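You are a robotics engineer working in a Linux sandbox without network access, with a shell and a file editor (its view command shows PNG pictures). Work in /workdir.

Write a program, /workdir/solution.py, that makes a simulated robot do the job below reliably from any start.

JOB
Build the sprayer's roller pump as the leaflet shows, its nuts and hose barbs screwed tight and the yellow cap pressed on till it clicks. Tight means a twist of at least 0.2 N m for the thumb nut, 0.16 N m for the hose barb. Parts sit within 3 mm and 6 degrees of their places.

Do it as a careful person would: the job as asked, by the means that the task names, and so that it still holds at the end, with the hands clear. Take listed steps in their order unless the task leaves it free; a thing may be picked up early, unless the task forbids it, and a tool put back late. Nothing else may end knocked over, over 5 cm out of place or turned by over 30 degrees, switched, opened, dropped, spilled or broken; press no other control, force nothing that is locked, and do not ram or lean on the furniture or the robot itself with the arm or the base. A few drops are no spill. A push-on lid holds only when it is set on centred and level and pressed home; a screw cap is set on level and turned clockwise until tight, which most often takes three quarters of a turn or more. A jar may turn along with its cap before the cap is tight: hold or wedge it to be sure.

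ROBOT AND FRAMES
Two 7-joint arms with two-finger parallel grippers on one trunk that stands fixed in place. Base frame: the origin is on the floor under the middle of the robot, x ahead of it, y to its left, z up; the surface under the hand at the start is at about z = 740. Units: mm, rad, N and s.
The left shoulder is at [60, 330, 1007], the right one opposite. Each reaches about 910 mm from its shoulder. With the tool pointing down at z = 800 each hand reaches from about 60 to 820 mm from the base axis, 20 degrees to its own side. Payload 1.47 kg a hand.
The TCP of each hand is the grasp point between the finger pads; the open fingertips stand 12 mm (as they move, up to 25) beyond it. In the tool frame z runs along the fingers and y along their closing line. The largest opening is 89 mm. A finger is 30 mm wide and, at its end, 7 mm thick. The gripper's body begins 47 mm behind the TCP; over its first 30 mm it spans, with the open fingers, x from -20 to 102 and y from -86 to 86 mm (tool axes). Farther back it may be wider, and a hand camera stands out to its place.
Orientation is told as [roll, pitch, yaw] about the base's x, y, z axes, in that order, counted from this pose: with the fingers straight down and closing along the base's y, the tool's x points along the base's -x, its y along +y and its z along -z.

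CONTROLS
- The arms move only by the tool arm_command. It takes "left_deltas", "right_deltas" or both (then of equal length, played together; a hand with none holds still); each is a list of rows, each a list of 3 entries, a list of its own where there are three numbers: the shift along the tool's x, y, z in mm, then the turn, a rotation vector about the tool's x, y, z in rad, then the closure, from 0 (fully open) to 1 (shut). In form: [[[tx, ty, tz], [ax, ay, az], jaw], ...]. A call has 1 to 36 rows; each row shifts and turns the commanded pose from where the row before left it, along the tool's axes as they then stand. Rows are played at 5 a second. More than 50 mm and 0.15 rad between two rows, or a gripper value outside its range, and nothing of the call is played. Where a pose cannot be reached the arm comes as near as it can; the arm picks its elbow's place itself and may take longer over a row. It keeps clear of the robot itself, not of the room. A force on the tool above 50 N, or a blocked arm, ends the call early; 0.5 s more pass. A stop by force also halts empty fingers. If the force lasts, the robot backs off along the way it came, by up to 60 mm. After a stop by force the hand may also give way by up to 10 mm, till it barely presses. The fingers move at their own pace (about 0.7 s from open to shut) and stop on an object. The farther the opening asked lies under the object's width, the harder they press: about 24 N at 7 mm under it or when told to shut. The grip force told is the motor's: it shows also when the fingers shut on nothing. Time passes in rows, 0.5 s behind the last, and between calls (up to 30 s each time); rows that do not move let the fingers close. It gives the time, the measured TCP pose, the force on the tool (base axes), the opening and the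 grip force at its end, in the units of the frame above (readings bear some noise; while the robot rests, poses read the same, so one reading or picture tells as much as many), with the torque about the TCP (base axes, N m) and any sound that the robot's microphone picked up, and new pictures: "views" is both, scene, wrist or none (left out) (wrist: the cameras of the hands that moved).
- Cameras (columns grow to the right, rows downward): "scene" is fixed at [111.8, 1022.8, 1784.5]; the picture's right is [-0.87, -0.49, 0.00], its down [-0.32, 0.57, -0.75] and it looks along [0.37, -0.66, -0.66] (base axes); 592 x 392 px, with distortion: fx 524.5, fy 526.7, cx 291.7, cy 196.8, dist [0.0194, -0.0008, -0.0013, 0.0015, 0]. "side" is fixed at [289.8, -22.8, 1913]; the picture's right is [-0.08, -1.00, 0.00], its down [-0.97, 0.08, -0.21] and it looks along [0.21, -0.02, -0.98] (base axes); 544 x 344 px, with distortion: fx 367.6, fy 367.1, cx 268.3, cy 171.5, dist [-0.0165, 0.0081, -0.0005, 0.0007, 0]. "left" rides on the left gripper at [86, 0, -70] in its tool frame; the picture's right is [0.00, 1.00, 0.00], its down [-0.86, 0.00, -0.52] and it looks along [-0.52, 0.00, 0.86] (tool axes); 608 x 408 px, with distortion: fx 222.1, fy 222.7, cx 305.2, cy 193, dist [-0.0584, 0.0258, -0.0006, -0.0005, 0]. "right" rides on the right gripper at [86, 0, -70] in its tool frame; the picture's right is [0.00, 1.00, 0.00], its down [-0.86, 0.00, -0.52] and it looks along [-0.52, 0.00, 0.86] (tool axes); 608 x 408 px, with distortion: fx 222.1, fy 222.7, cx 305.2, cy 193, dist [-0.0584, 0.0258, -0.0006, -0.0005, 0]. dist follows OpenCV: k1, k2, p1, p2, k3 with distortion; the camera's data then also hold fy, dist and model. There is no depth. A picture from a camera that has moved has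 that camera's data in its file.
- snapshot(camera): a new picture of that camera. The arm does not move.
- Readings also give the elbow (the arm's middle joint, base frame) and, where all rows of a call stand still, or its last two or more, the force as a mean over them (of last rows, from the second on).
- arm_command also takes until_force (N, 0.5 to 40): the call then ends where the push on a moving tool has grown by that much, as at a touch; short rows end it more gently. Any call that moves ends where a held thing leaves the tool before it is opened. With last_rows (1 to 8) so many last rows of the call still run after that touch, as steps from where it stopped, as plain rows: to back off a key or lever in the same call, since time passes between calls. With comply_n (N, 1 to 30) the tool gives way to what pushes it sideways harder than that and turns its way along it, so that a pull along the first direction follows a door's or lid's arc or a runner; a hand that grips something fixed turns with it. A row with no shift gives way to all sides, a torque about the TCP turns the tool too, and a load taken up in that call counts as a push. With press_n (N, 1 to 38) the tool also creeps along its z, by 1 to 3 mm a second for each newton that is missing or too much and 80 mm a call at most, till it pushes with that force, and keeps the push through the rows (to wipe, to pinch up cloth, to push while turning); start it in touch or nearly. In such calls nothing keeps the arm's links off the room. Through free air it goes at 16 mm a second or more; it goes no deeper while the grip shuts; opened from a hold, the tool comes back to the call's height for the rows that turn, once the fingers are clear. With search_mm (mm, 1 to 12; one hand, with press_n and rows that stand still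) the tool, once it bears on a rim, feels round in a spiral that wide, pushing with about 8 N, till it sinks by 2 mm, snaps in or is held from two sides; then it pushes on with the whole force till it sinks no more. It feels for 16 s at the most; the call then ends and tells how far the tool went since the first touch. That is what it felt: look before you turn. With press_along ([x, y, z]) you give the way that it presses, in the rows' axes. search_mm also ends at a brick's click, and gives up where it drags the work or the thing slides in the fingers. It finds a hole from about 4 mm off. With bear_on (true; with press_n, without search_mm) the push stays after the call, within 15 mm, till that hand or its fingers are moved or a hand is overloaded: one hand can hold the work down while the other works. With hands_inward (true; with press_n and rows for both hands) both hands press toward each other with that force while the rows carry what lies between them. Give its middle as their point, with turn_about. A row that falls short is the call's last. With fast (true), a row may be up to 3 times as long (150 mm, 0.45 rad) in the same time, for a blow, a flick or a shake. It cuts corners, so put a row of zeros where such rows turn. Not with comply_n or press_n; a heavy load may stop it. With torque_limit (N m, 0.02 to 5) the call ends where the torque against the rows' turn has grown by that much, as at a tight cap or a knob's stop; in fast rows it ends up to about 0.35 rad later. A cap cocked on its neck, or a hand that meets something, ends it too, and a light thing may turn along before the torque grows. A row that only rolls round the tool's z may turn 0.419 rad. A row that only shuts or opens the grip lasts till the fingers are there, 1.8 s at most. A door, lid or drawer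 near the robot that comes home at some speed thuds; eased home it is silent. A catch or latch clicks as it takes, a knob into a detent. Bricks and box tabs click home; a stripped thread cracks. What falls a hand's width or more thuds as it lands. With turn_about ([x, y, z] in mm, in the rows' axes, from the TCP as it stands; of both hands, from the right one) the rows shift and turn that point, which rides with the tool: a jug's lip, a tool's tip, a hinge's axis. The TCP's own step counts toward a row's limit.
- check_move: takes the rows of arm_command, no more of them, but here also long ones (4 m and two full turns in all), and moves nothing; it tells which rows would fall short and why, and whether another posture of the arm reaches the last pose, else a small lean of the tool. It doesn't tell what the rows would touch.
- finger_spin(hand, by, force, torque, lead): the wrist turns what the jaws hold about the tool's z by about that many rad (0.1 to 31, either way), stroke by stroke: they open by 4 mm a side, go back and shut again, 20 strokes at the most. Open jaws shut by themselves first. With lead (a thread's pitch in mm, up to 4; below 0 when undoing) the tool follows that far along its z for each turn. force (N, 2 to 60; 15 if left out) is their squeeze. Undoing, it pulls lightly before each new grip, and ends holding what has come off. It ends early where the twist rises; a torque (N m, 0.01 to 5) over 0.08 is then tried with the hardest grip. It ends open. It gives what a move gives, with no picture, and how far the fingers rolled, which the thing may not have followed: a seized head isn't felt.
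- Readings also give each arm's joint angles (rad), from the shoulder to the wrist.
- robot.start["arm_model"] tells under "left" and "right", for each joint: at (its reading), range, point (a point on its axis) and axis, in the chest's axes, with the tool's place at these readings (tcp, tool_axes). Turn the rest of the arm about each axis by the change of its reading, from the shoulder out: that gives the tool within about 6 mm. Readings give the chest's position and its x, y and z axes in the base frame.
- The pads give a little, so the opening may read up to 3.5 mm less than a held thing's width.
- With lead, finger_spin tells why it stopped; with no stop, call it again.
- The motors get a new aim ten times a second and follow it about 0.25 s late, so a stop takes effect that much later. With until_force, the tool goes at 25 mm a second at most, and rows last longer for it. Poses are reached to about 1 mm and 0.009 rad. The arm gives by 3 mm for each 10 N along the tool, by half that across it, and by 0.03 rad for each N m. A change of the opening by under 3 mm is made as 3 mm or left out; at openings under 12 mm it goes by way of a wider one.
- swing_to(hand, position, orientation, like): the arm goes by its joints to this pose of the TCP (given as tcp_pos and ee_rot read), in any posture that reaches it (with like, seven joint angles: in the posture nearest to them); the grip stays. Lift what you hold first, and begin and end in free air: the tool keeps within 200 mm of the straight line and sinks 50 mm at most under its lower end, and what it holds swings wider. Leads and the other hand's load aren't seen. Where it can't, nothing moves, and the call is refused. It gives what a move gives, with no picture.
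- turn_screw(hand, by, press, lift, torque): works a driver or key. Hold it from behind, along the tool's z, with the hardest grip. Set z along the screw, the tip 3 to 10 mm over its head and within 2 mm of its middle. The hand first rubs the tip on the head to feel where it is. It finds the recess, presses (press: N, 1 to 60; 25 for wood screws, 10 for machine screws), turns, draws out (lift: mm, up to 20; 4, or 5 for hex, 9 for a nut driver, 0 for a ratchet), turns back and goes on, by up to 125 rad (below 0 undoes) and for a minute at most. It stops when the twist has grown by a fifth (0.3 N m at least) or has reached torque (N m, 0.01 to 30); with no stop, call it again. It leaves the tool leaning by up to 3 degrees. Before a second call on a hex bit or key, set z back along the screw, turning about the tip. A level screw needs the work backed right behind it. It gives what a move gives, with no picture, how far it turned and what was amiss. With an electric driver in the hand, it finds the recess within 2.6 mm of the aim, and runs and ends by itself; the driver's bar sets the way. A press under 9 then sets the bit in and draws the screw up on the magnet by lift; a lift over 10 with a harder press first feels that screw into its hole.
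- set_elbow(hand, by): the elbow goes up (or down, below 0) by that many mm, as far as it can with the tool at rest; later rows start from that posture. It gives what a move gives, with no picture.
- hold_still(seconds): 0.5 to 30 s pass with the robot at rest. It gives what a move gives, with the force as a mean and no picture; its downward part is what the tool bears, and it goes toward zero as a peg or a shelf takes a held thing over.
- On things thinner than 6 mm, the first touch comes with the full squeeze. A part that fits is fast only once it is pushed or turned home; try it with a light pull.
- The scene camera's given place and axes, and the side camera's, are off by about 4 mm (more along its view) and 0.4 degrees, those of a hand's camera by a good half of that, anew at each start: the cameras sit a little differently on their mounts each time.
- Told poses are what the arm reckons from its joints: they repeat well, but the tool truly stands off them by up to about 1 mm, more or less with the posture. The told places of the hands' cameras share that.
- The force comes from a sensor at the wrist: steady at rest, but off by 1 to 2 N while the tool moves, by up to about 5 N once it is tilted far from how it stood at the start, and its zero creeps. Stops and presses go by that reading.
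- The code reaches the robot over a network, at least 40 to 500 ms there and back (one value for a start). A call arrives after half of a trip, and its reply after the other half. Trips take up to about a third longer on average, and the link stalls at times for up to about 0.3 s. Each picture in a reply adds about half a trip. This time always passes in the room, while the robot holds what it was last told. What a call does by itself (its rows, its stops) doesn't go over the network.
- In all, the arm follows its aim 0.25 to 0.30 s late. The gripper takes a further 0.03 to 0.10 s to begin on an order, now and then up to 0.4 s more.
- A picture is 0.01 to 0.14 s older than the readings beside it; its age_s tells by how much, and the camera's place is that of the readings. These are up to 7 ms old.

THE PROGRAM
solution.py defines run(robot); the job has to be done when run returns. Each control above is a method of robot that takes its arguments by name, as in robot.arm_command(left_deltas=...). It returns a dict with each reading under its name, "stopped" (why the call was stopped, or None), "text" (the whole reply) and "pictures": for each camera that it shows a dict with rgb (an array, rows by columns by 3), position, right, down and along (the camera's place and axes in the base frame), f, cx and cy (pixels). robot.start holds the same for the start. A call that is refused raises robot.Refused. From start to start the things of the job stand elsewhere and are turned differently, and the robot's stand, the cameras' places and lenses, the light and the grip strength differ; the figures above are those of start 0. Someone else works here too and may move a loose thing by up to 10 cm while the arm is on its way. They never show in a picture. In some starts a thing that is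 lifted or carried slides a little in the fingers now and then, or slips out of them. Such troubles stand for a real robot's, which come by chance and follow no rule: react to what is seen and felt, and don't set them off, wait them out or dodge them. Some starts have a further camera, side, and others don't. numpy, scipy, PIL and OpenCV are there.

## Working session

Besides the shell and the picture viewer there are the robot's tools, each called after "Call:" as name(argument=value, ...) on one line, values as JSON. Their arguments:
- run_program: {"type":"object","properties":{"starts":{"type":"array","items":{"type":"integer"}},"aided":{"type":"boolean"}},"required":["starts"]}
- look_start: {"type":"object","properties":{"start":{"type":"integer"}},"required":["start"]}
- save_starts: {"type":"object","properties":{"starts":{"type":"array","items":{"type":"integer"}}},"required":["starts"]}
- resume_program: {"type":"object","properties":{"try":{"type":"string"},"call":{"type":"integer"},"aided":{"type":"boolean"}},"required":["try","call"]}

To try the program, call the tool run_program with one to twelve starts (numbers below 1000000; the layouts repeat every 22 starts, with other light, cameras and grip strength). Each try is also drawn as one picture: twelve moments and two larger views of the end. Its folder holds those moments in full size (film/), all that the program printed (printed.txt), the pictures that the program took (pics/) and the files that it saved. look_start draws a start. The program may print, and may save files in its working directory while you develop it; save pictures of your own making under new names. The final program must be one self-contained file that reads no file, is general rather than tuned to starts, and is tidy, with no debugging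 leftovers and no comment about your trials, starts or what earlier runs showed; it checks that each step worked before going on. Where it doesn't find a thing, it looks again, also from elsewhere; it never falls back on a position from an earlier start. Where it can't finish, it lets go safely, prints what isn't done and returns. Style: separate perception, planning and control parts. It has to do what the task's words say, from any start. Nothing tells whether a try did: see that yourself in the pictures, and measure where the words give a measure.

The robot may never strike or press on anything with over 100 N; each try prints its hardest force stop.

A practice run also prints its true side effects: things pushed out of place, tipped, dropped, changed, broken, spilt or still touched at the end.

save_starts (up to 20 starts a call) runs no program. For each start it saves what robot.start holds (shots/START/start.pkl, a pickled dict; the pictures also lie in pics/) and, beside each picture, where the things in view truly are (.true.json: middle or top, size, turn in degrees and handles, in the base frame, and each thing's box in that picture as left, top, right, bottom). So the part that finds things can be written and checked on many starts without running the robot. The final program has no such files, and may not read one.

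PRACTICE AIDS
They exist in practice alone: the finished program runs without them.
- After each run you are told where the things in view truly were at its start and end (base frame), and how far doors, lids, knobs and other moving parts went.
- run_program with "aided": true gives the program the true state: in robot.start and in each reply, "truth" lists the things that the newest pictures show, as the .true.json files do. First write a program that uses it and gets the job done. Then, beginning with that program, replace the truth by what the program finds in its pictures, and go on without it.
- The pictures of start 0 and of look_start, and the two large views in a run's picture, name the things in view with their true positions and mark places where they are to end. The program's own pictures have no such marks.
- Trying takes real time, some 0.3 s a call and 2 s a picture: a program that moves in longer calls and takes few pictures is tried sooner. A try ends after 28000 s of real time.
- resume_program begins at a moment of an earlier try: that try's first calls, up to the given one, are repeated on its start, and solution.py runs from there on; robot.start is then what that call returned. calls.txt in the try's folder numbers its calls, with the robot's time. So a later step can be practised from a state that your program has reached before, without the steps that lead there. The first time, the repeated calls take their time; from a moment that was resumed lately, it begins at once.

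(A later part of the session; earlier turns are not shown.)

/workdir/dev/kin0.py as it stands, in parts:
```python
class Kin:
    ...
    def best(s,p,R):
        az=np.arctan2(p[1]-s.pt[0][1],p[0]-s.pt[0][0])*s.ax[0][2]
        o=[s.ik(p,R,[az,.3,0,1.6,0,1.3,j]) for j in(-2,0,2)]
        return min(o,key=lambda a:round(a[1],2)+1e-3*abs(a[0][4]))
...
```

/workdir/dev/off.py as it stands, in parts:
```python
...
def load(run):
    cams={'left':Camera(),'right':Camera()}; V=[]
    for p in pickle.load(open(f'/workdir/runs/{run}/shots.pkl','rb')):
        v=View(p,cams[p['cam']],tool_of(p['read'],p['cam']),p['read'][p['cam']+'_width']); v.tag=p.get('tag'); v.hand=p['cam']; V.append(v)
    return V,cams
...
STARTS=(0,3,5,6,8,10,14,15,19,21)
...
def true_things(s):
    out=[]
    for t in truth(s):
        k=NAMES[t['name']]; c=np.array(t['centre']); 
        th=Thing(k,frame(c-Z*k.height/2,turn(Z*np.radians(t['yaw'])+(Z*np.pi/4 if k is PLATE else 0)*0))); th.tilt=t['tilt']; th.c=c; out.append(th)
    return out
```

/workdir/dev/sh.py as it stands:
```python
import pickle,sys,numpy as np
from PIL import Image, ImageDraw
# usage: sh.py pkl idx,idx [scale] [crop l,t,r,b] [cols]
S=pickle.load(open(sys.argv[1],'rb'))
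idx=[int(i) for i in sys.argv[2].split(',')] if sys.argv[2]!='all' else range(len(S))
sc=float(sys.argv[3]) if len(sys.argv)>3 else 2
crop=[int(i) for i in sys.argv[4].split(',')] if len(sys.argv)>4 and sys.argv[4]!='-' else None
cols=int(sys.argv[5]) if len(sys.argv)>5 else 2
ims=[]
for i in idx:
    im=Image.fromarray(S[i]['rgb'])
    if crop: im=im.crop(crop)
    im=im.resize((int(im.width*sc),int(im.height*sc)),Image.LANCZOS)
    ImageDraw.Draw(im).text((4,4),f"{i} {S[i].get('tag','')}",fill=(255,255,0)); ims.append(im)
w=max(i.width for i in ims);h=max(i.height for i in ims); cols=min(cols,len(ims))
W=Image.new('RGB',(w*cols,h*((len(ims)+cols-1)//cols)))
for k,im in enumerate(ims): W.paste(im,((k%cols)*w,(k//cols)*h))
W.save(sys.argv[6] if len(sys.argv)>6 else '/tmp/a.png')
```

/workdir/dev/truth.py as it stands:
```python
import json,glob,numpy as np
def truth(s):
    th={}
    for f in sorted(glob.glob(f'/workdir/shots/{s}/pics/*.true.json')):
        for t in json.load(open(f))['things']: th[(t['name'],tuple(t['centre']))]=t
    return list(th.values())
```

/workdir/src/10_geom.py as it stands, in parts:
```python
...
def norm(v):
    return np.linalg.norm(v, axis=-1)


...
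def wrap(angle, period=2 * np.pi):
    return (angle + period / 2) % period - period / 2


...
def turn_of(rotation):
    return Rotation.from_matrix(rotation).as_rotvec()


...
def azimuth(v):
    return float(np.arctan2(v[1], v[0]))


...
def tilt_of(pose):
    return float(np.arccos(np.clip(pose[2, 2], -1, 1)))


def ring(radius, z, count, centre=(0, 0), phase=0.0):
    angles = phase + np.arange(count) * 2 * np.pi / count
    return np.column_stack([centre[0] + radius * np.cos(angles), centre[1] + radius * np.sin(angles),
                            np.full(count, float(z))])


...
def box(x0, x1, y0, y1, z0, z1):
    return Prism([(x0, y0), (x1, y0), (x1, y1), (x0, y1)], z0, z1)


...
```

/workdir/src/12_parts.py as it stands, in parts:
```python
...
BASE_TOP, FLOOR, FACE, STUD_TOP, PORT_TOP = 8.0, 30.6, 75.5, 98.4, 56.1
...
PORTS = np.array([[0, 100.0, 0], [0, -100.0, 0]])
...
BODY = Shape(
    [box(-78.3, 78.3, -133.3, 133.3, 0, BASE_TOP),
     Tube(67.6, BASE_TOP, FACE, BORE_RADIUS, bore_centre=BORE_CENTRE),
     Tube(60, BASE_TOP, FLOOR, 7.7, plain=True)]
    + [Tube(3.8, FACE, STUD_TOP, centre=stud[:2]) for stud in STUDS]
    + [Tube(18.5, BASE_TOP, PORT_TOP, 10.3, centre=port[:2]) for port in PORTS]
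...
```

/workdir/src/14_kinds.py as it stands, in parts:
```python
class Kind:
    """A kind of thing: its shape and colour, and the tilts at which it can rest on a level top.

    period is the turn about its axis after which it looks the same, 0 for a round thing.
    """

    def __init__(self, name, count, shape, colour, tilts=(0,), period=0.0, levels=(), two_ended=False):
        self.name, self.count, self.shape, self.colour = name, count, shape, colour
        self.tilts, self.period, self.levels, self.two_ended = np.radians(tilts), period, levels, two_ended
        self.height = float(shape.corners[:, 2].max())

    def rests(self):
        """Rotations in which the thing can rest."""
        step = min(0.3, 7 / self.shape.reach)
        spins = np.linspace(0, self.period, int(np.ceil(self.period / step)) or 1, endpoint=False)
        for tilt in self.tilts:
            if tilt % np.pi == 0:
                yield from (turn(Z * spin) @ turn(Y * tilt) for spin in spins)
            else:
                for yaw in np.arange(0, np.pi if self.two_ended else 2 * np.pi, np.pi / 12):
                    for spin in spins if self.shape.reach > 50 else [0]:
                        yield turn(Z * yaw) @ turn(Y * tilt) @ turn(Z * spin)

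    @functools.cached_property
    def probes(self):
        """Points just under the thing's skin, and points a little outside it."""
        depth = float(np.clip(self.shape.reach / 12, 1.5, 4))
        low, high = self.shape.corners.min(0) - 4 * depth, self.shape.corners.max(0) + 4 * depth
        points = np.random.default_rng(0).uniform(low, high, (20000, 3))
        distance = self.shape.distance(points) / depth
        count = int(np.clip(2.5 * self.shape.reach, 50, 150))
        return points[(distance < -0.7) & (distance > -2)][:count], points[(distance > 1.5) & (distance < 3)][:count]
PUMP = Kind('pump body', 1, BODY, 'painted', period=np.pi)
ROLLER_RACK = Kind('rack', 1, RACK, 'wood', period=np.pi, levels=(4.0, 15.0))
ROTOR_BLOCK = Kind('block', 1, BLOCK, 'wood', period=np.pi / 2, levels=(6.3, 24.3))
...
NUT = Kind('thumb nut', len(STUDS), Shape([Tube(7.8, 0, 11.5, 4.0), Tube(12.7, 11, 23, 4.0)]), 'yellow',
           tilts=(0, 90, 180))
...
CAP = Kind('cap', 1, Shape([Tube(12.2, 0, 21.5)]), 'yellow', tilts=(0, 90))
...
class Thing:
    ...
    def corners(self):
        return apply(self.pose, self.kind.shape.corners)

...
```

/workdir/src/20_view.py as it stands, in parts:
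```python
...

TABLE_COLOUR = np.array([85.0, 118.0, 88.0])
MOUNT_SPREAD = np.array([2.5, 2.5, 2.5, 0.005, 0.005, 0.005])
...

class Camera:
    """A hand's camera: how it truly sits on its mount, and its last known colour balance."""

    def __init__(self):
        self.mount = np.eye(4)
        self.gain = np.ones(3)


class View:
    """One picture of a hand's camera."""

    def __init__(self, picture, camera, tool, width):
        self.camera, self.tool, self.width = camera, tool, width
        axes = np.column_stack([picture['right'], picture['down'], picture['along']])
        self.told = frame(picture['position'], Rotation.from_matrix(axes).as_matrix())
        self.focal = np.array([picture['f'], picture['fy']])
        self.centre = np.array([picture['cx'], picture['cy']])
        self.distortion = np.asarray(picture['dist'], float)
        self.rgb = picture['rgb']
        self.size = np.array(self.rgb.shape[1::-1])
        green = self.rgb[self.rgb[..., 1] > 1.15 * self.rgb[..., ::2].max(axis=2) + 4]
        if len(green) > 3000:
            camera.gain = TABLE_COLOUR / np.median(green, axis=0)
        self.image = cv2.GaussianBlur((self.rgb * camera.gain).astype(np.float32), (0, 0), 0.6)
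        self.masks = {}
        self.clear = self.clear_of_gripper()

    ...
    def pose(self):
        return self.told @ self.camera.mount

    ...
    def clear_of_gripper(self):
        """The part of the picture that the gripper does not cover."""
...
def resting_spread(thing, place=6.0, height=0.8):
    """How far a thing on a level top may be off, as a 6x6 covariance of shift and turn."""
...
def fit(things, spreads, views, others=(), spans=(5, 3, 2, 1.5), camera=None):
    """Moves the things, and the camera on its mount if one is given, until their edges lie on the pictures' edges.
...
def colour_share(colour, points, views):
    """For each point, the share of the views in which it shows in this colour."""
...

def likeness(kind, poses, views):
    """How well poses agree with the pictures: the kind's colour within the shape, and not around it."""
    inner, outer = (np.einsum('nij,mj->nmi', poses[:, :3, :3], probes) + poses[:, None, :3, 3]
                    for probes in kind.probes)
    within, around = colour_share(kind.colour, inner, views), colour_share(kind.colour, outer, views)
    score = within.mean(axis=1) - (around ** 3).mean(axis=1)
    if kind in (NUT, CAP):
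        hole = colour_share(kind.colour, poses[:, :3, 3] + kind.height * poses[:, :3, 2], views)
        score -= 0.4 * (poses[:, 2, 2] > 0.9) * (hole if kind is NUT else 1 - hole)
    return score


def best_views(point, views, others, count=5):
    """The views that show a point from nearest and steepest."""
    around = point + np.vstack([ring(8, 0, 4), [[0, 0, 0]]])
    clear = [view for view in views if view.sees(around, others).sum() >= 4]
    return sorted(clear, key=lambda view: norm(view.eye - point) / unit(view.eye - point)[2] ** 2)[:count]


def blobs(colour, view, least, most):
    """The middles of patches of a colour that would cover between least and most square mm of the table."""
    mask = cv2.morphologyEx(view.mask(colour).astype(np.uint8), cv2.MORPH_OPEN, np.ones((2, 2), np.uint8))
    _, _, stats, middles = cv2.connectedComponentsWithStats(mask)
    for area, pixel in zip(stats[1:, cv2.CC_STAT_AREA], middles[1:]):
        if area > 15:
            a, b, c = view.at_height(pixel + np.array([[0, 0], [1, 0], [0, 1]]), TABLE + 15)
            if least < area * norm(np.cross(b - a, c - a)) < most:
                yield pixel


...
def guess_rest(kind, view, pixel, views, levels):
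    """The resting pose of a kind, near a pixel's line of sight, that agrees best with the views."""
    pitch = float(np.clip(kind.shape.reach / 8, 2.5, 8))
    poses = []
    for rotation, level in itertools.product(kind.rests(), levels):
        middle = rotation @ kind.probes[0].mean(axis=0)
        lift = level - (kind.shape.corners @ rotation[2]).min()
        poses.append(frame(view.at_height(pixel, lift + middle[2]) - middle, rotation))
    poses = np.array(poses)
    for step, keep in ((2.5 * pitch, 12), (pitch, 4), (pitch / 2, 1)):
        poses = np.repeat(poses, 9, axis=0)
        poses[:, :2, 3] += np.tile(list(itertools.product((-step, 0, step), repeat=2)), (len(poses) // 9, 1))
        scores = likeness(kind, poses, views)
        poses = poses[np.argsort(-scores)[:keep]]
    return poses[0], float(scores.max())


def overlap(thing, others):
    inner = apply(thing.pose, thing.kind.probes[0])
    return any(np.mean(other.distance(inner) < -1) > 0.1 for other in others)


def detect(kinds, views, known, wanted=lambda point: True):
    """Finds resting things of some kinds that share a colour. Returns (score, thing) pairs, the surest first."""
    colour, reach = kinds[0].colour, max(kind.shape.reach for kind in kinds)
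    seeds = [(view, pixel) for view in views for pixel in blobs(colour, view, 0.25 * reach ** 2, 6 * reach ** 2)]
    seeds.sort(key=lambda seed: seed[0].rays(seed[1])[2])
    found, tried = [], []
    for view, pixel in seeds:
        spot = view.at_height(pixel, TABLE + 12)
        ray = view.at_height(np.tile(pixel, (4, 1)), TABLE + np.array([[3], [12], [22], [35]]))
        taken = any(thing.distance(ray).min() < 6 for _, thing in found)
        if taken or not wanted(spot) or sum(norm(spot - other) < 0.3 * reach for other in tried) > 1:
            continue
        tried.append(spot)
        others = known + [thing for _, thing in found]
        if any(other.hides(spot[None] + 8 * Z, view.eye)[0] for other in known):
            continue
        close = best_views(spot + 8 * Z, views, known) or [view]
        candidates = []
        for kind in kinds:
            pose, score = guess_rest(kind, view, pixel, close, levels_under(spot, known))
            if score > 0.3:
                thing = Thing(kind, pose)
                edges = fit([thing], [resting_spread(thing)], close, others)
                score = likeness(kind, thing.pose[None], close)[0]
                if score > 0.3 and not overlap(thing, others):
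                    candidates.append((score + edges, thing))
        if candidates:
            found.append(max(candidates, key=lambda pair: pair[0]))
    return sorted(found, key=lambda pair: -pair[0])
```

View /tmp/a.png

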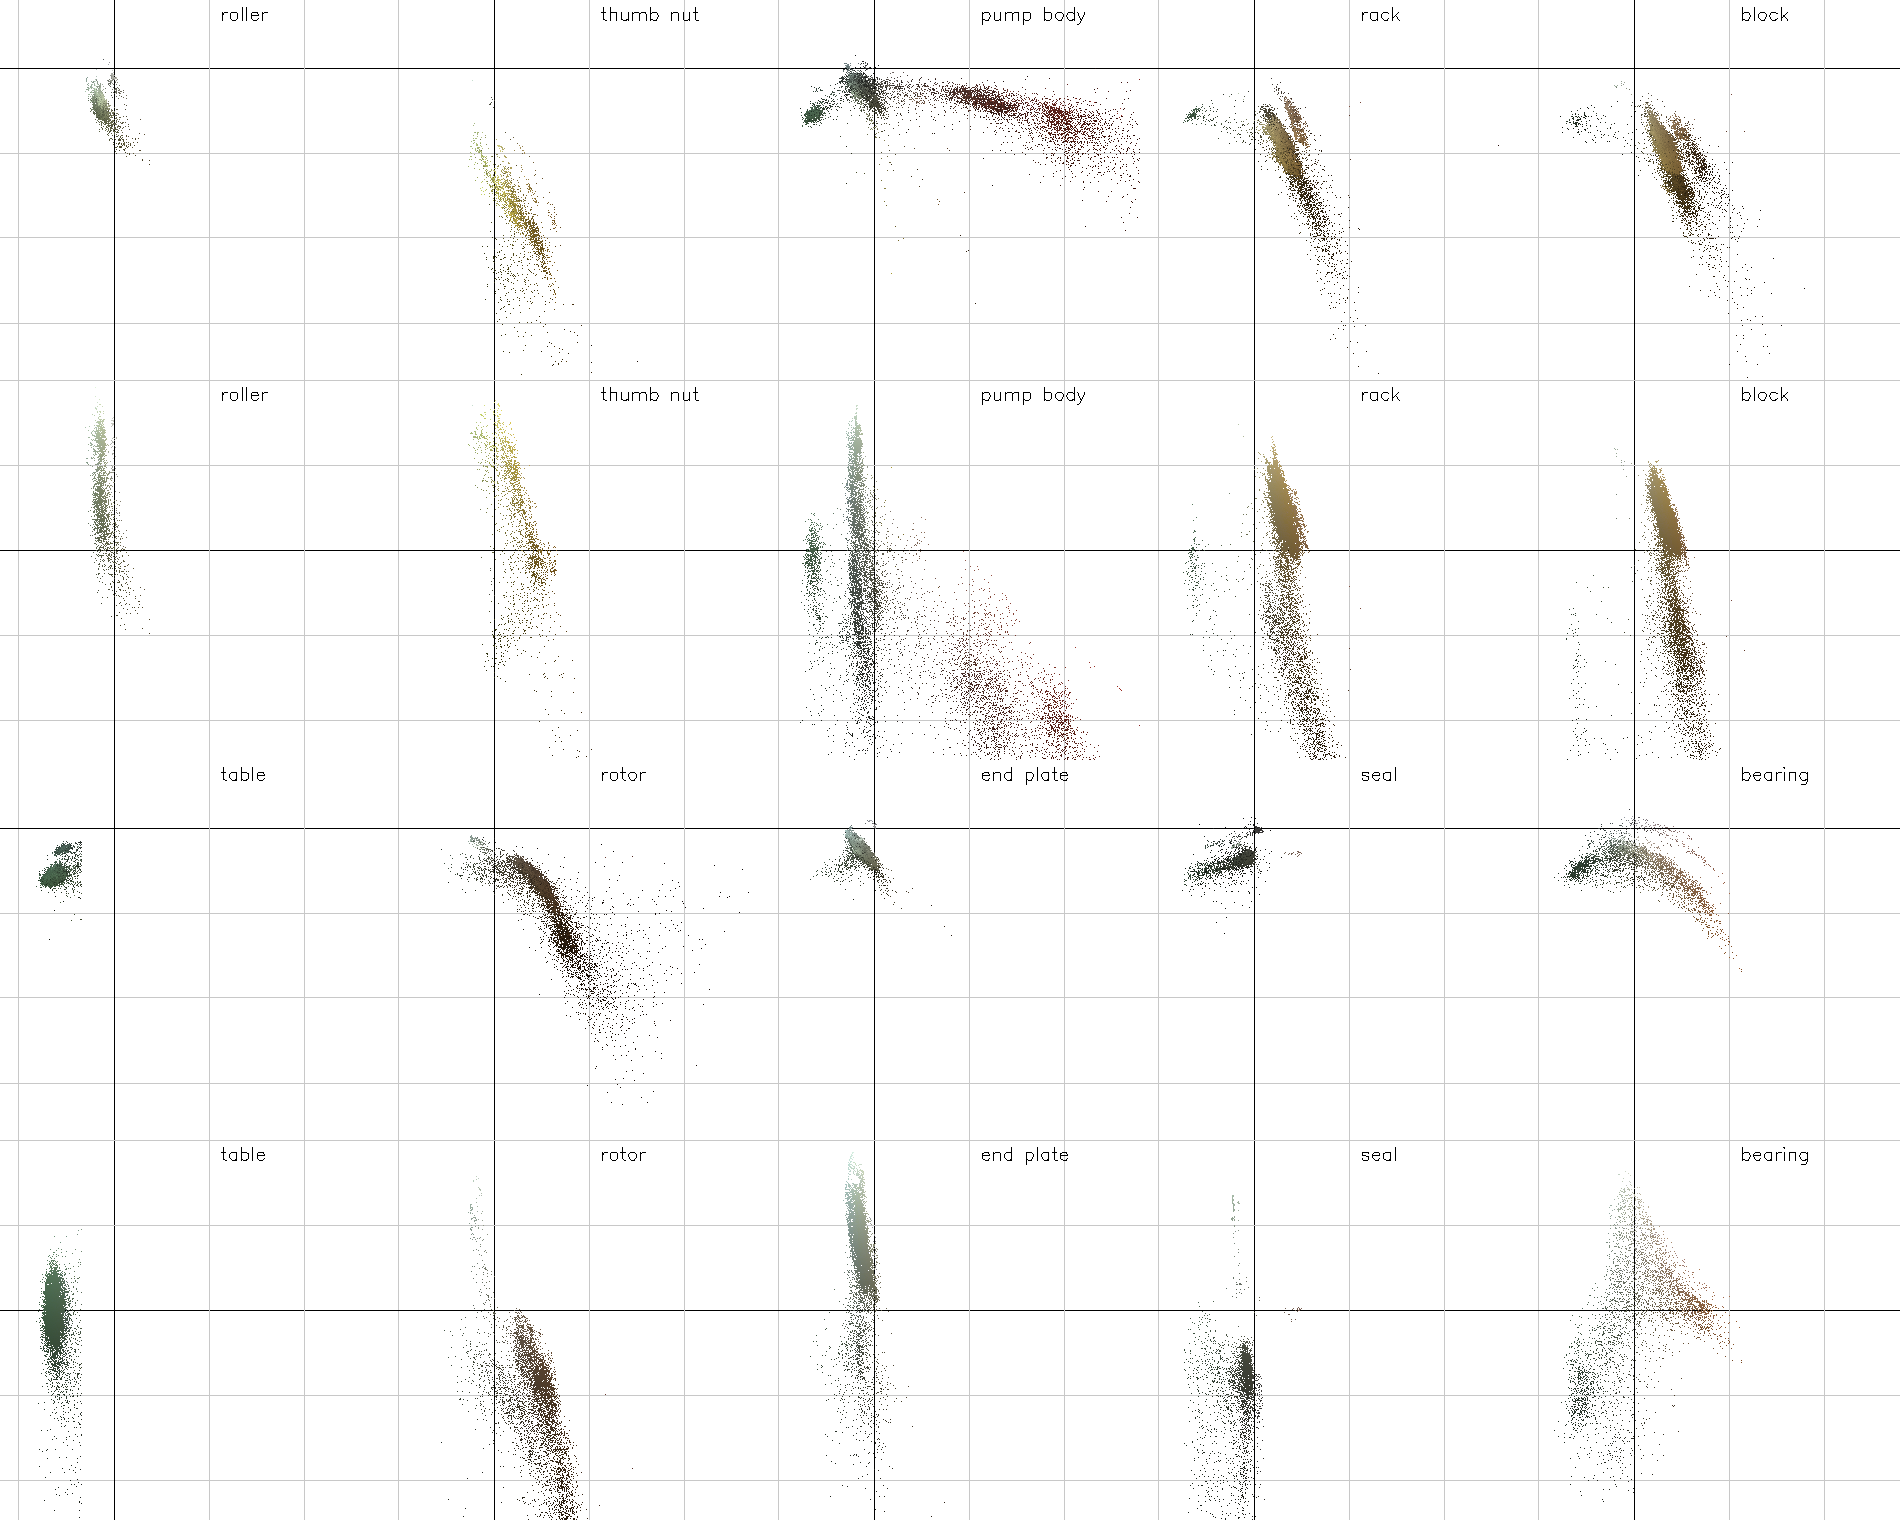

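```bash
cd /workdir && python - <<'EOF'
import re
p='src/20_view.py'; s=open(p).read()
a=s.index("TABLE_COLOUR = np"); b=s.index("class Camera")
s=s[:a]+'''TABLE_COLOUR = np.array([92.0, 118.0, 102.0])
MOUNT_SPREAD = np.array([2.5, 2.5, 2.5, 0.005, 0.005, 0.005])

# Tests on a pixel's redness log(R/G), blueness log(B/G) and brightness (the table's is 1), after white balance.
COLOURS = {
    'table': lambda red, blue, light: red < -0.125,
    'pale': lambda red, blue, light: (abs(red) < 0.125) & (blue > -0.3) & (light > 0.78),
    'dark': lambda red, blue, light: (red > -0.125) & (red < 0.2) & (blue > -0.3) & (light < 0.82),
    'yellow': lambda red, blue, light: (red > -0.1) & (blue < -0.27) & (blue < -0.13 - 1.7 * red) & (light > 0.3),
    'wood': lambda red, blue, light: (red > 0.11) & (blue < -0.08) & (blue > -0.13 - 1.7 * red) & (light > 0.3),
    'brown': lambda red, blue, light: (red > 0.13) & (red < 0.9) & (light < 0.95),
    'shiny': lambda red, blue, light: (red > -0.1) & (blue > -0.15 - 0.9 * red) & (light > 0.7),
    'red': lambda red, blue, light: (red > 0.5) & (blue > -0.3),
}


'''+s[b:]
s=s.replace('''        green = self.rgb[self.rgb[..., 1] > 1.15 * self.rgb[..., ::2].max(axis=2) + 4]
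        if len(green) > 3000:
            camera.gain = TABLE_COLOUR / np.median(green, axis=0)
''','''        camera.balance(self.rgb)
''')
s=s.replace('''        self.gain = np.ones(3)
''','''        self.gain = np.ones(3)

    def balance(self, rgb):
        """Sets the gains that give the table its known colour, if enough of it shows."""
        pixels = rgb[::2, ::2].reshape(-1, 3) + 1.0
        pixels = pixels[pixels[:, 1] > 35]
        green = np.log(pixels[:, 1] / pixels[:, 0]) + 0.5 * np.log(pixels[:, 1] / pixels[:, 2])
        greenest = np.sort(green)[-1000:].min(initial=1)
        if greenest > 0.15:
            self.gain = TABLE_COLOUR / np.median(pixels[green > greenest - 0.15], axis=0)
''')
a=s.index("def likeness"); b=s.index("def best_views")
s=s[:a]+'''def likeness(kind, poses, views):
    """How well poses agree with the pictures' colours, 1 at best."""
    score = 1.0
    for colour, points, weight in kind.spots:
        share = colour_share(colour, points @ poses[:, :3, :3].transpose(0, 2, 1) + poses[:, None, :3, 3], views)
        score = score - abs(weight) * (1 - share if weight > 0 else share ** 3).mean(axis=1)
    return score


'''+s[b:]
s=s.replace('''    _, _, stats, middles''','''    if colour == 'red':
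        mask = cv2.morphologyEx(mask, cv2.MORPH_CLOSE, np.ones((31, 31), np.uint8))
    _, _, stats, middles''')
s=s.replace('''    pitch = float(np.clip(kind.shape.reach / 8, 2.5, 8))
''','')
s=s.replace("rotation @ kind.probes[0].mean(axis=0)","rotation @ kind.spots[0][1].mean(axis=0)")
s=s.replace('''    for step, keep in ((2.5 * pitch, 12), (pitch, 4), (pitch / 2, 1)):
''','''    for step in np.geomspace(max(6, kind.shape.reach / 6), 1.5, 3 + int(kind.shape.reach / 50)):
''').replace("[:keep]]","[:12]]")
s=s.replace("kind.probes[0])\n    return any","kind.spots[0][1])\n    return any")
s=s.replace("0.25 * reach ** 2, 6 * reach ** 2","0.15 * reach ** 2, 6 * reach ** 2")
s=s.replace("wanted=lambda point: True","wanted=on_bench")
s=s.replace("def detect(",'''def on_bench(point):
    return 230 < point[0] < 1000 and abs(point[1]) < 900


def detect(''')
open(p,'w').write(s)
p='src/14_kinds.py'; s=open(p).read()
a=s.index("    @functools.cached_property"); b=s.index("ROLLER_RACK =")
s=s[:a]+'''    def skin_spots(self):
        """The thing's colour is to show just under its skin, and not a little way outside it."""
        depth = float(np.clip(self.shape.reach / 20, 1.5, 3))
        low, high = self.shape.corners.min(0) - 4 * depth, self.shape.corners.max(0) + 4 * depth
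        points = np.random.default_rng(0).uniform(low, high, (6000, 3))
        distance = self.shape.distance(points) / depth
        count = int(np.clip(2.5 * self.shape.reach, 50, 150))
        return [(self.colour, points[(distance < -0.7) & (distance > -2)][:count], 1.0),
                (self.colour, points[(distance > 1.5) & (distance < 3) & (points[:, 2] > 0)][:count], -1.0)]


PUMP = Kind('pump body', 1, BODY, 'red', period=np.pi, levels=(BASE_TOP,))
PUMP.spots = [('red', np.vstack([ring(14.5, PORT_TOP, 8, port) for port in PORTS]), 0.5),
              ('pale', ring(59, FACE, 24), 0.5),
              ('table', box(-72, 72, -127, 127, 0, 4).corners(), -0.3),
              ('table', box(-84, 84, -139, 139, 0, 4).corners(), 0.3)]
'''+s[b:]
s=s.replace("""    period is the turn about its axis after which it looks the same, 0 for a round thing.
""","""    period is the turn about its axis after which it looks the same, 0 for a round thing.
    levels are the heights at which other things can rest on it.
    spots are (colour, points, weight): the points show in that colour, or do not if the weight is below 0.
""")
s=s.replace("""corners[:, 2].max())
""","""corners[:, 2].max())
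        self.spots = self.skin_spots()
""")
s=s.replace("""TENT =""","""NUT.spots.append(('yellow', ring(1, NUT.height, 3), -0.4))
CAP.spots.append(('yellow', ring(1, CAP.height, 3), 0.6))
TENT =""")
open(p,'w').write(s)
EOF
cat >> dev/off.py <<'EOF'
def fmt(t,sc=None): return f"{t.kind.name[:6]}{'' if sc is None else '[%.2f]'%sc}({t.pose[0,3]:.1f},{t.pose[1,3]:.1f},{t.pose[2,3]:.1f}"+(f" tilt {np.degrees(tilt_of(t.pose)):.0f}" if tilt_of(t.pose)>.1 else f" y{np.degrees(wrap(azimuth(t.pose[:3,0]),t.kind.period)):.1f}" if t.kind.period else '')+")"
EOF
cat > /tmp/t.py <<'EOF'
exec(open('/workdir/dev/off.py').read())
for s in STARTS:
    V,c=load(f'006_start{s}'); t0=time.time()
    p0=detect([PUMP],V[:2],[]); t1=time.time()
    pump=detect([PUMP],V[2:],[]); wood=detect([ROLLER_RACK,ROTOR_BLOCK],V[2:],[pump[0][1]])
    print(s,'%.1f %.1f'%(t1-t0,time.time()-t1),*[fmt(t,sc) for sc,t in p0[:2]],'|',*[fmt(t,sc) for sc,t in pump[:2]+wood[:3]])
EOF
time python /tmp/t.py
```

```text
0 0.2 2.3 pump b[1.34](597.9,0.3,742.8 y0.2) | pump b[1.24](600.9,-1.0,740.7 y0.4) rack[1.52](588.4,-285.2,744.9 y-0.3) block[1.48](549.2,218.5,737.5 y0.2) block[0.66](888.2,734.1,740.0 y29.9)
3 0.2 2.1 pump b[1.43](601.1,47.1,737.6 y-0.3) | pump b[1.40](599.6,48.4,740.1 y0.1) block[1.37](423.0,212.5,741.1 y-11.2) rack[1.32](562.6,-209.1,737.7 y-0.5) block[0.62](891.8,774.3,740.0 y36.9)
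5 0.2 1.8 pump b[1.46](600.3,99.3,737.8 y-0.1) | pump b[1.28](599.0,100.4,740.2 y-0.2) rack[1.46](561.1,-155.6,740.8 y0.2) block[0.77](888.7,828.9,740.0 y-23.6) block[0.69](620.5,350.0,740.8 y-5.8)
6 0.3 2.1 pump b[1.53](598.7,197.6,740.5 y-0.1) | pump b[1.44](601.0,199.7,739.4 y-0.1) rack[1.55](560.9,-59.9,740.5 y-0.0) block[1.47](550.7,417.1,737.4 y0.2) block[0.59](888.5,-528.8,739.9 y36.3)
8 0.2 2.0 pump b[1.49](601.0,202.3,736.0 y-0.0) | pump b[1.32](598.7,199.4,739.7 y-0.2) block[1.48](551.3,412.8,738.2 y-0.0) rack[1.47](558.9,-60.3,737.9 y0.3) block[0.59](885.6,-520.7,740.0 y30.7)
10 0.2 2.0 pump b[1.34](598.0,-3.3,741.1 y-0.3) | pump b[1.19](597.6,1.2,739.4 y-0.2) rack[1.55](562.7,-257.5,736.9 y-0.0) block[1.34](535.3,205.2,743.0 y-10.1) block[0.76](889.2,-716.9,740.0 y26.1)
14 0.1 2.1 pump b[1.76](598.2,101.3,739.2 y-0.3) | pump b[1.35](600.6,100.7,737.2 y-0.2) rack[1.49](559.3,-162.6,745.1 y-0.1) block[1.38](552.2,315.3,738.3 y-0.1) block[0.58](899.1,823.5,740.0 y29.3)
15 0.2 2.5 pump b[1.18](596.9,-2.0,739.3 y-0.2) | pump b[1.14](602.3,1.3,740.6 y0.0) block[1.46](550.8,216.6,736.1 y-0.1) rack[1.37](559.8,-259.0,742.6 y0.1) block[0.62](889.9,-726.3,740.0 y33.3)
19 0.2 2.5 pump b[1.52](645.9,50.7,736.9 y0.0) | pump b[1.28](649.4,51.4,736.6 y0.2) rack[1.54](612.0,-212.6,738.5 y-0.0) block[1.39](603.1,265.4,737.5 y0.1) block[0.80](937.2,773.0,740.0 y-25.1)
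21 0.2 2.0 pump b[1.39](601.4,-2.1,739.8 y-0.0) | pump b[1.38](599.9,0.1,739.9 y-0.4) rack[1.51](559.5,-260.4,738.6 y-0.3) block[1.43](549.9,217.6,740.2 y-0.3) block[0.62](886.7,731.1,740.0 y-4.9)
real	0m25.499s
user	0m25.499s
sys	0m0.376s
```

```bash
cd /workdir && python dev/sh.py runs/006_start5/shots.pkl 13,14,15,17,18,19 1 - 3 /tmp/a.png
```

```text
(no output)
```

View /tmp/a.png

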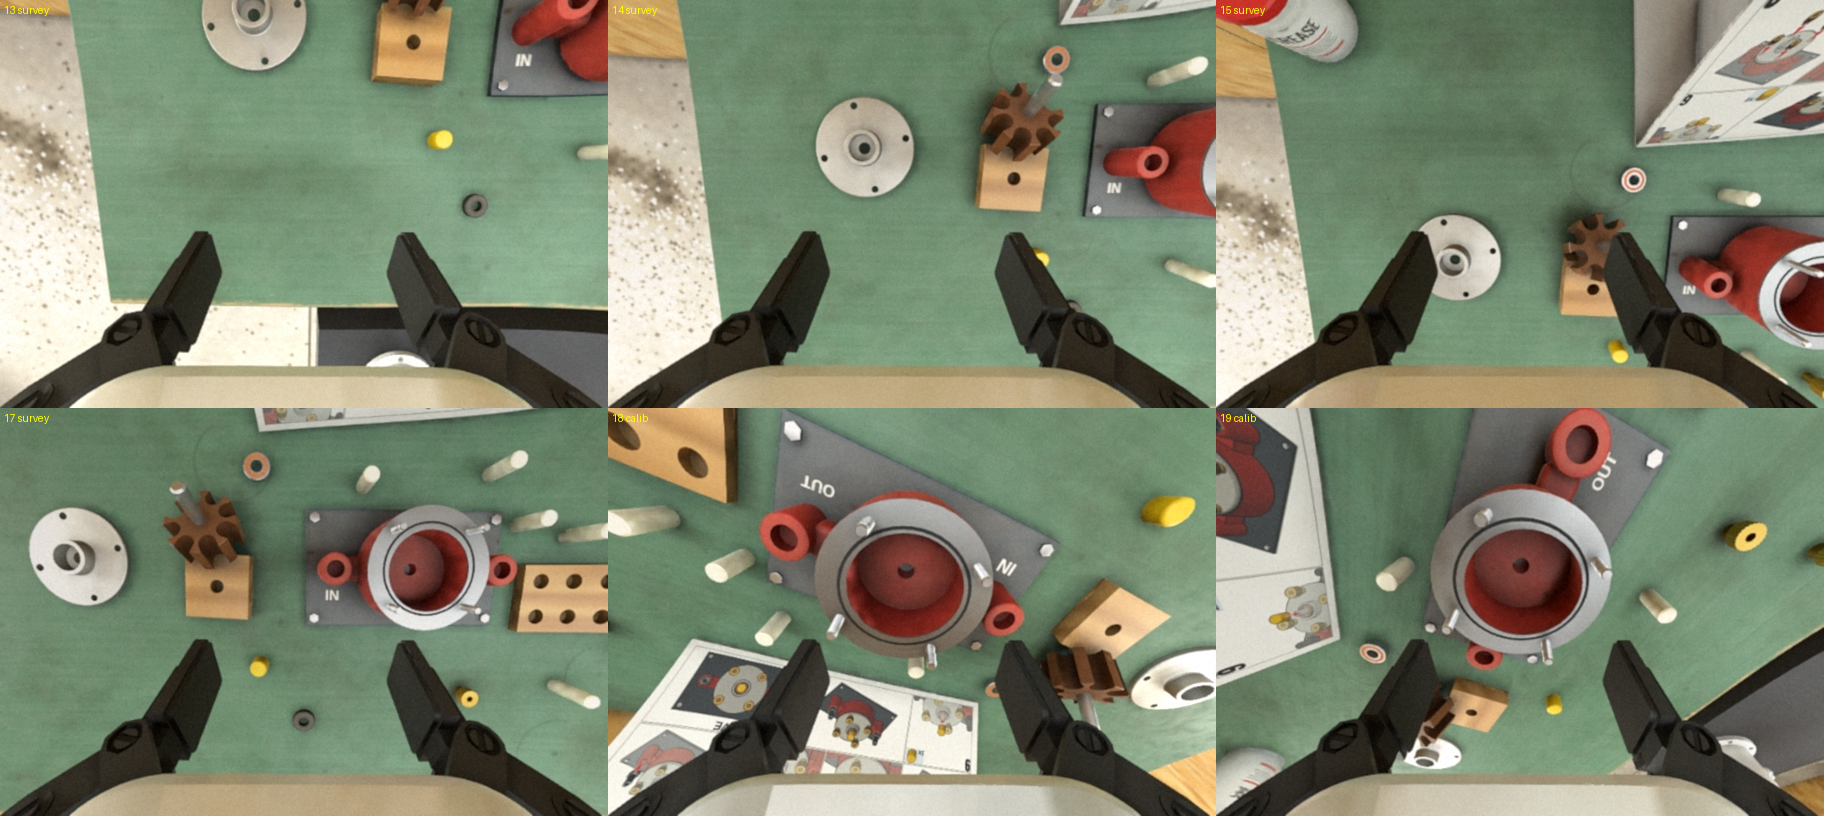

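```bash
cd /workdir && sed -i "s/(blue > -0.13 - 1.7 \* red) \& (light > 0.3),/(blue > -0.13 - 1.7 * red) \& (light > 0.8),/; s/max(6, kind.shape.reach \/ 6), 1.5, 3 + int(kind.shape.reach \/ 50))/max(6, kind.shape.reach \/ 5), 1.5, 3 + int(kind.shape.reach \/ 50))/" src/20_view.py && cat > /tmp/t.py <<'EOF'
exec(open('/workdir/dev/off.py').read())
def world(s,verbose=True):
    V,c=load(f'006_start{s}'); t0=time.time()
    pump=detect([PUMP],V[:2],[])[0][1]
    for h in ('right','left'):
        vs=[v for v in V if v.hand==h and v.tag=='calib']
        e=fit([pump],[resting_spread(pump,height=0.05)],vs,spans=(7,5,4,3,2,1.5,1.5),camera=c[h])
        if verbose: print('  ',h,'%.2f'%e,c[h].mount[:3,3],np.degrees(turn_of(c[h].mount[:3,:3])),fmt(pump))
    for v in V: v.clear=v.clear_of_gripper(); v.masks={}
    known=[pump]; out=[]
    for kinds in([ROLLER_RACK,ROTOR_BLOCK],[ROTOR],[PLATE],[ROLLER],[NUT,CAP],[BEARING],[BARB,SEAL]):
        f=detect(kinds,V[2:],known)
        for k in kinds:
            g=[(sc,t) for sc,t in f if t.kind is k]; known+=[t for _,t in g[:k.count]]; out.append((k,g))
    return V,known,out,time.time()-t0
for s in STARTS:
    V,known,out,dt=world(s); tt=true_things(s); line=f'{s} {dt:.0f}s '
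    for k,g in out:
        errs=[min((norm(t.middle-u.c) for u in tt if u.kind is k),default=0) for _,t in g[:k.count]]
        line+=f"{k.name[:5]}:{len(g[:k.count])} {g[:k.count][-1][0] if g else 0:.2f}/{g[k.count][0] if len(g)>k.count else 0:.2f} e{max(errs,default=0):.1f} | "
    print(line)
    pickle.dump([(t.kind.name,t.pose) for t in known],open(f'/tmp/w{s}.pkl','wb'))
EOF
time python /tmp/t.py
```

```text
Still running in the background as job /tmp/bash_jobs.1000/432fa47dc54d (pid 1870).
```

```bash
cat /tmp/bash_jobs.1000/432fa47dc54d/stdout; ls -la /tmp/w*.pkl; top -bn1 | head -12
```

```text
-rw-r--r-- 1 agent agent 3811 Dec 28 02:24 /tmp/w0.pkl
-rw-r--r-- 1 agent agent 3483 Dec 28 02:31 /tmp/w10.pkl
-rw-r--r-- 1 agent agent 3647 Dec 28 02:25 /tmp/w3.pkl
-rw-r--r-- 1 agent agent 3483 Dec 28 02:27 /tmp/w5.pkl
-rw-r--r-- 1 agent agent 3811 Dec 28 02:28 /tmp/w6.pkl
-rw-r--r-- 1 agent agent 3811 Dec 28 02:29 /tmp/w8.pkl
top - 02:33:06 up 42 min,  0 users,  load average: 1.06, 0.97, 0.59
Tasks: 83 total, 2 running, 81 sleep, 0 d-sleep, 0 stopped, 0 zombie
%Cpu(s): 50.0 us,  2.4 sy,  0.0 ni, 45.2 id,  0.0 wa,  0.0 hi,  0.0 si,  2.4 st 
MiB Mem :   3984.7 total,   3219.8 free,    648.5 used,    335.4 buff/cache     
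MiB Swap:      0.0 total,      0.0 free,      0.0 used.   3336.3 avail Mem 

  PID USER      PR  NI    VIRT    RES    SHR S  %CPU  %MEM     TIME+ COMMAND
 1874 agent     20   0  846628 385292  51512 R  98.8   9.4   9:49.09 python3.13
  678 root      20   0       0      0      0 I   4.9   0.0   0:07.61 kdamond.0
    1 root      10 -10   65200  12824   9900 S   0.0   0.3   0:10.42 process_a+
    2 root      20   0       0      0      0 S   0.0   0.0   0:00.00 kthreadd
    3 root      20   0       0      0      0 S   0.0   0.0   0:00.00 pool_work+
```

```bash
cd /workdir && kill -- -$(cat /tmp/bash_jobs.1000/432fa47dc54d/pid); sed -i 's/^for s in STARTS:/for s in eval(sys.argv[1]):/' /tmp/t.py && cp /tmp/t.py dev/t_world.py && python -m cProfile -o /tmp/prof dev/t_world.py "[3]" && python -c "
import pstats; pstats.Stats('/tmp/prof').sort_stats('cumtime').print_stats(22)" | tail -30 | cut -c1-150
```

```text
   right 0.84 [ 1.35  0.24 -0.29] [-0.25 -0.02 -0.06] pump b(600.2,49.1,737.7 y-0.5)
   left 0.87 [-0.3  -0.99  3.18] [-0.03  0.02  0.01] pump b(599.5,48.5,737.7 y0.1)
3 84s rack:1 1.37/0.40 e0.0 | block:1 1.22/0.77 e0.0 | rotor:1 0.75/0.63 e22.3 | end p:1 1.02/0.55 e2.8 | rolle:8 1.07/0.89 e2.5 | thumb:3 1.38/0.00 e1.7 | cap:1 1.36/0.95 e0.0 | beari:1 1.42/0.86 e1.5 | hose :2 0.96/0.88 e0.0 | seal:1 1.61/0.63 e2.2 | 
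         15948334 function calls (15931770 primitive calls) in 84.880 seconds

   Ordered by: cumulative time
   List reduced from 2416 to 22 due to restriction <22>

   ncalls  tottime  percall  cumtime  percall filename:lineno(function)
    410/1    0.007    0.000   84.881   84.881 {built-in method builtins.exec}
        1    0.001    0.001   84.881   84.881 dev/t_world.py:1(<module>)
        1    0.001    0.001   84.044   84.044 dev/t_world.py:2(world)
        8    0.034    0.004   81.523   10.190 /workdir/src/20_view.py:297(detect)
      549    0.328    0.001   53.607    0.098 /workdir/src/20_view.py:272(guess_rest)
     1923    1.984    0.001   46.526    0.024 /workdir/src/20_view.py:234(likeness)
     4202    1.344    0.000   44.345    0.011 /workdir/src/20_view.py:224(colour_share)
    47935   10.298    0.000   31.220    0.001 /workdir/src/20_view.py:73(project)
      181    0.274    0.002   20.618    0.114 /workdir/src/20_view.py:187(fit)
   262897   14.213    0.000   16.969    0.000 /workdir/src/20_view.py:65(distorted)
     3015    0.199    0.000   15.748    0.005 /workdir/src/20_view.py:148(outline)
    51452    6.071    0.000   14.977    0.000 /workdir/src/20_view.py:105(lookup)
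    49159    1.736    0.000   12.584    0.000 /workdir/src/10_geom.py:215(hides)
    13812    0.265    0.000   11.183    0.001 /workdir/src/20_view.py:109(sees)
    27362    0.153    0.000    9.719    0.000 /workdir/src/10_geom.py:208(distance)
    46144    0.105    0.000    9.230    0.000 /workdir/src/14_kinds.py:92(hides)
   117546    0.099    0.000    7.524    0.000 {method 'clip' of 'numpy.ndarray' objects}
   238129    7.206    0.000    7.252    0.000 /workdir/src/10_geom.py:59(apply)
   100812    3.673    0.000    7.157    0.000 /workdir/src/10_geom.py:110(distance)
```

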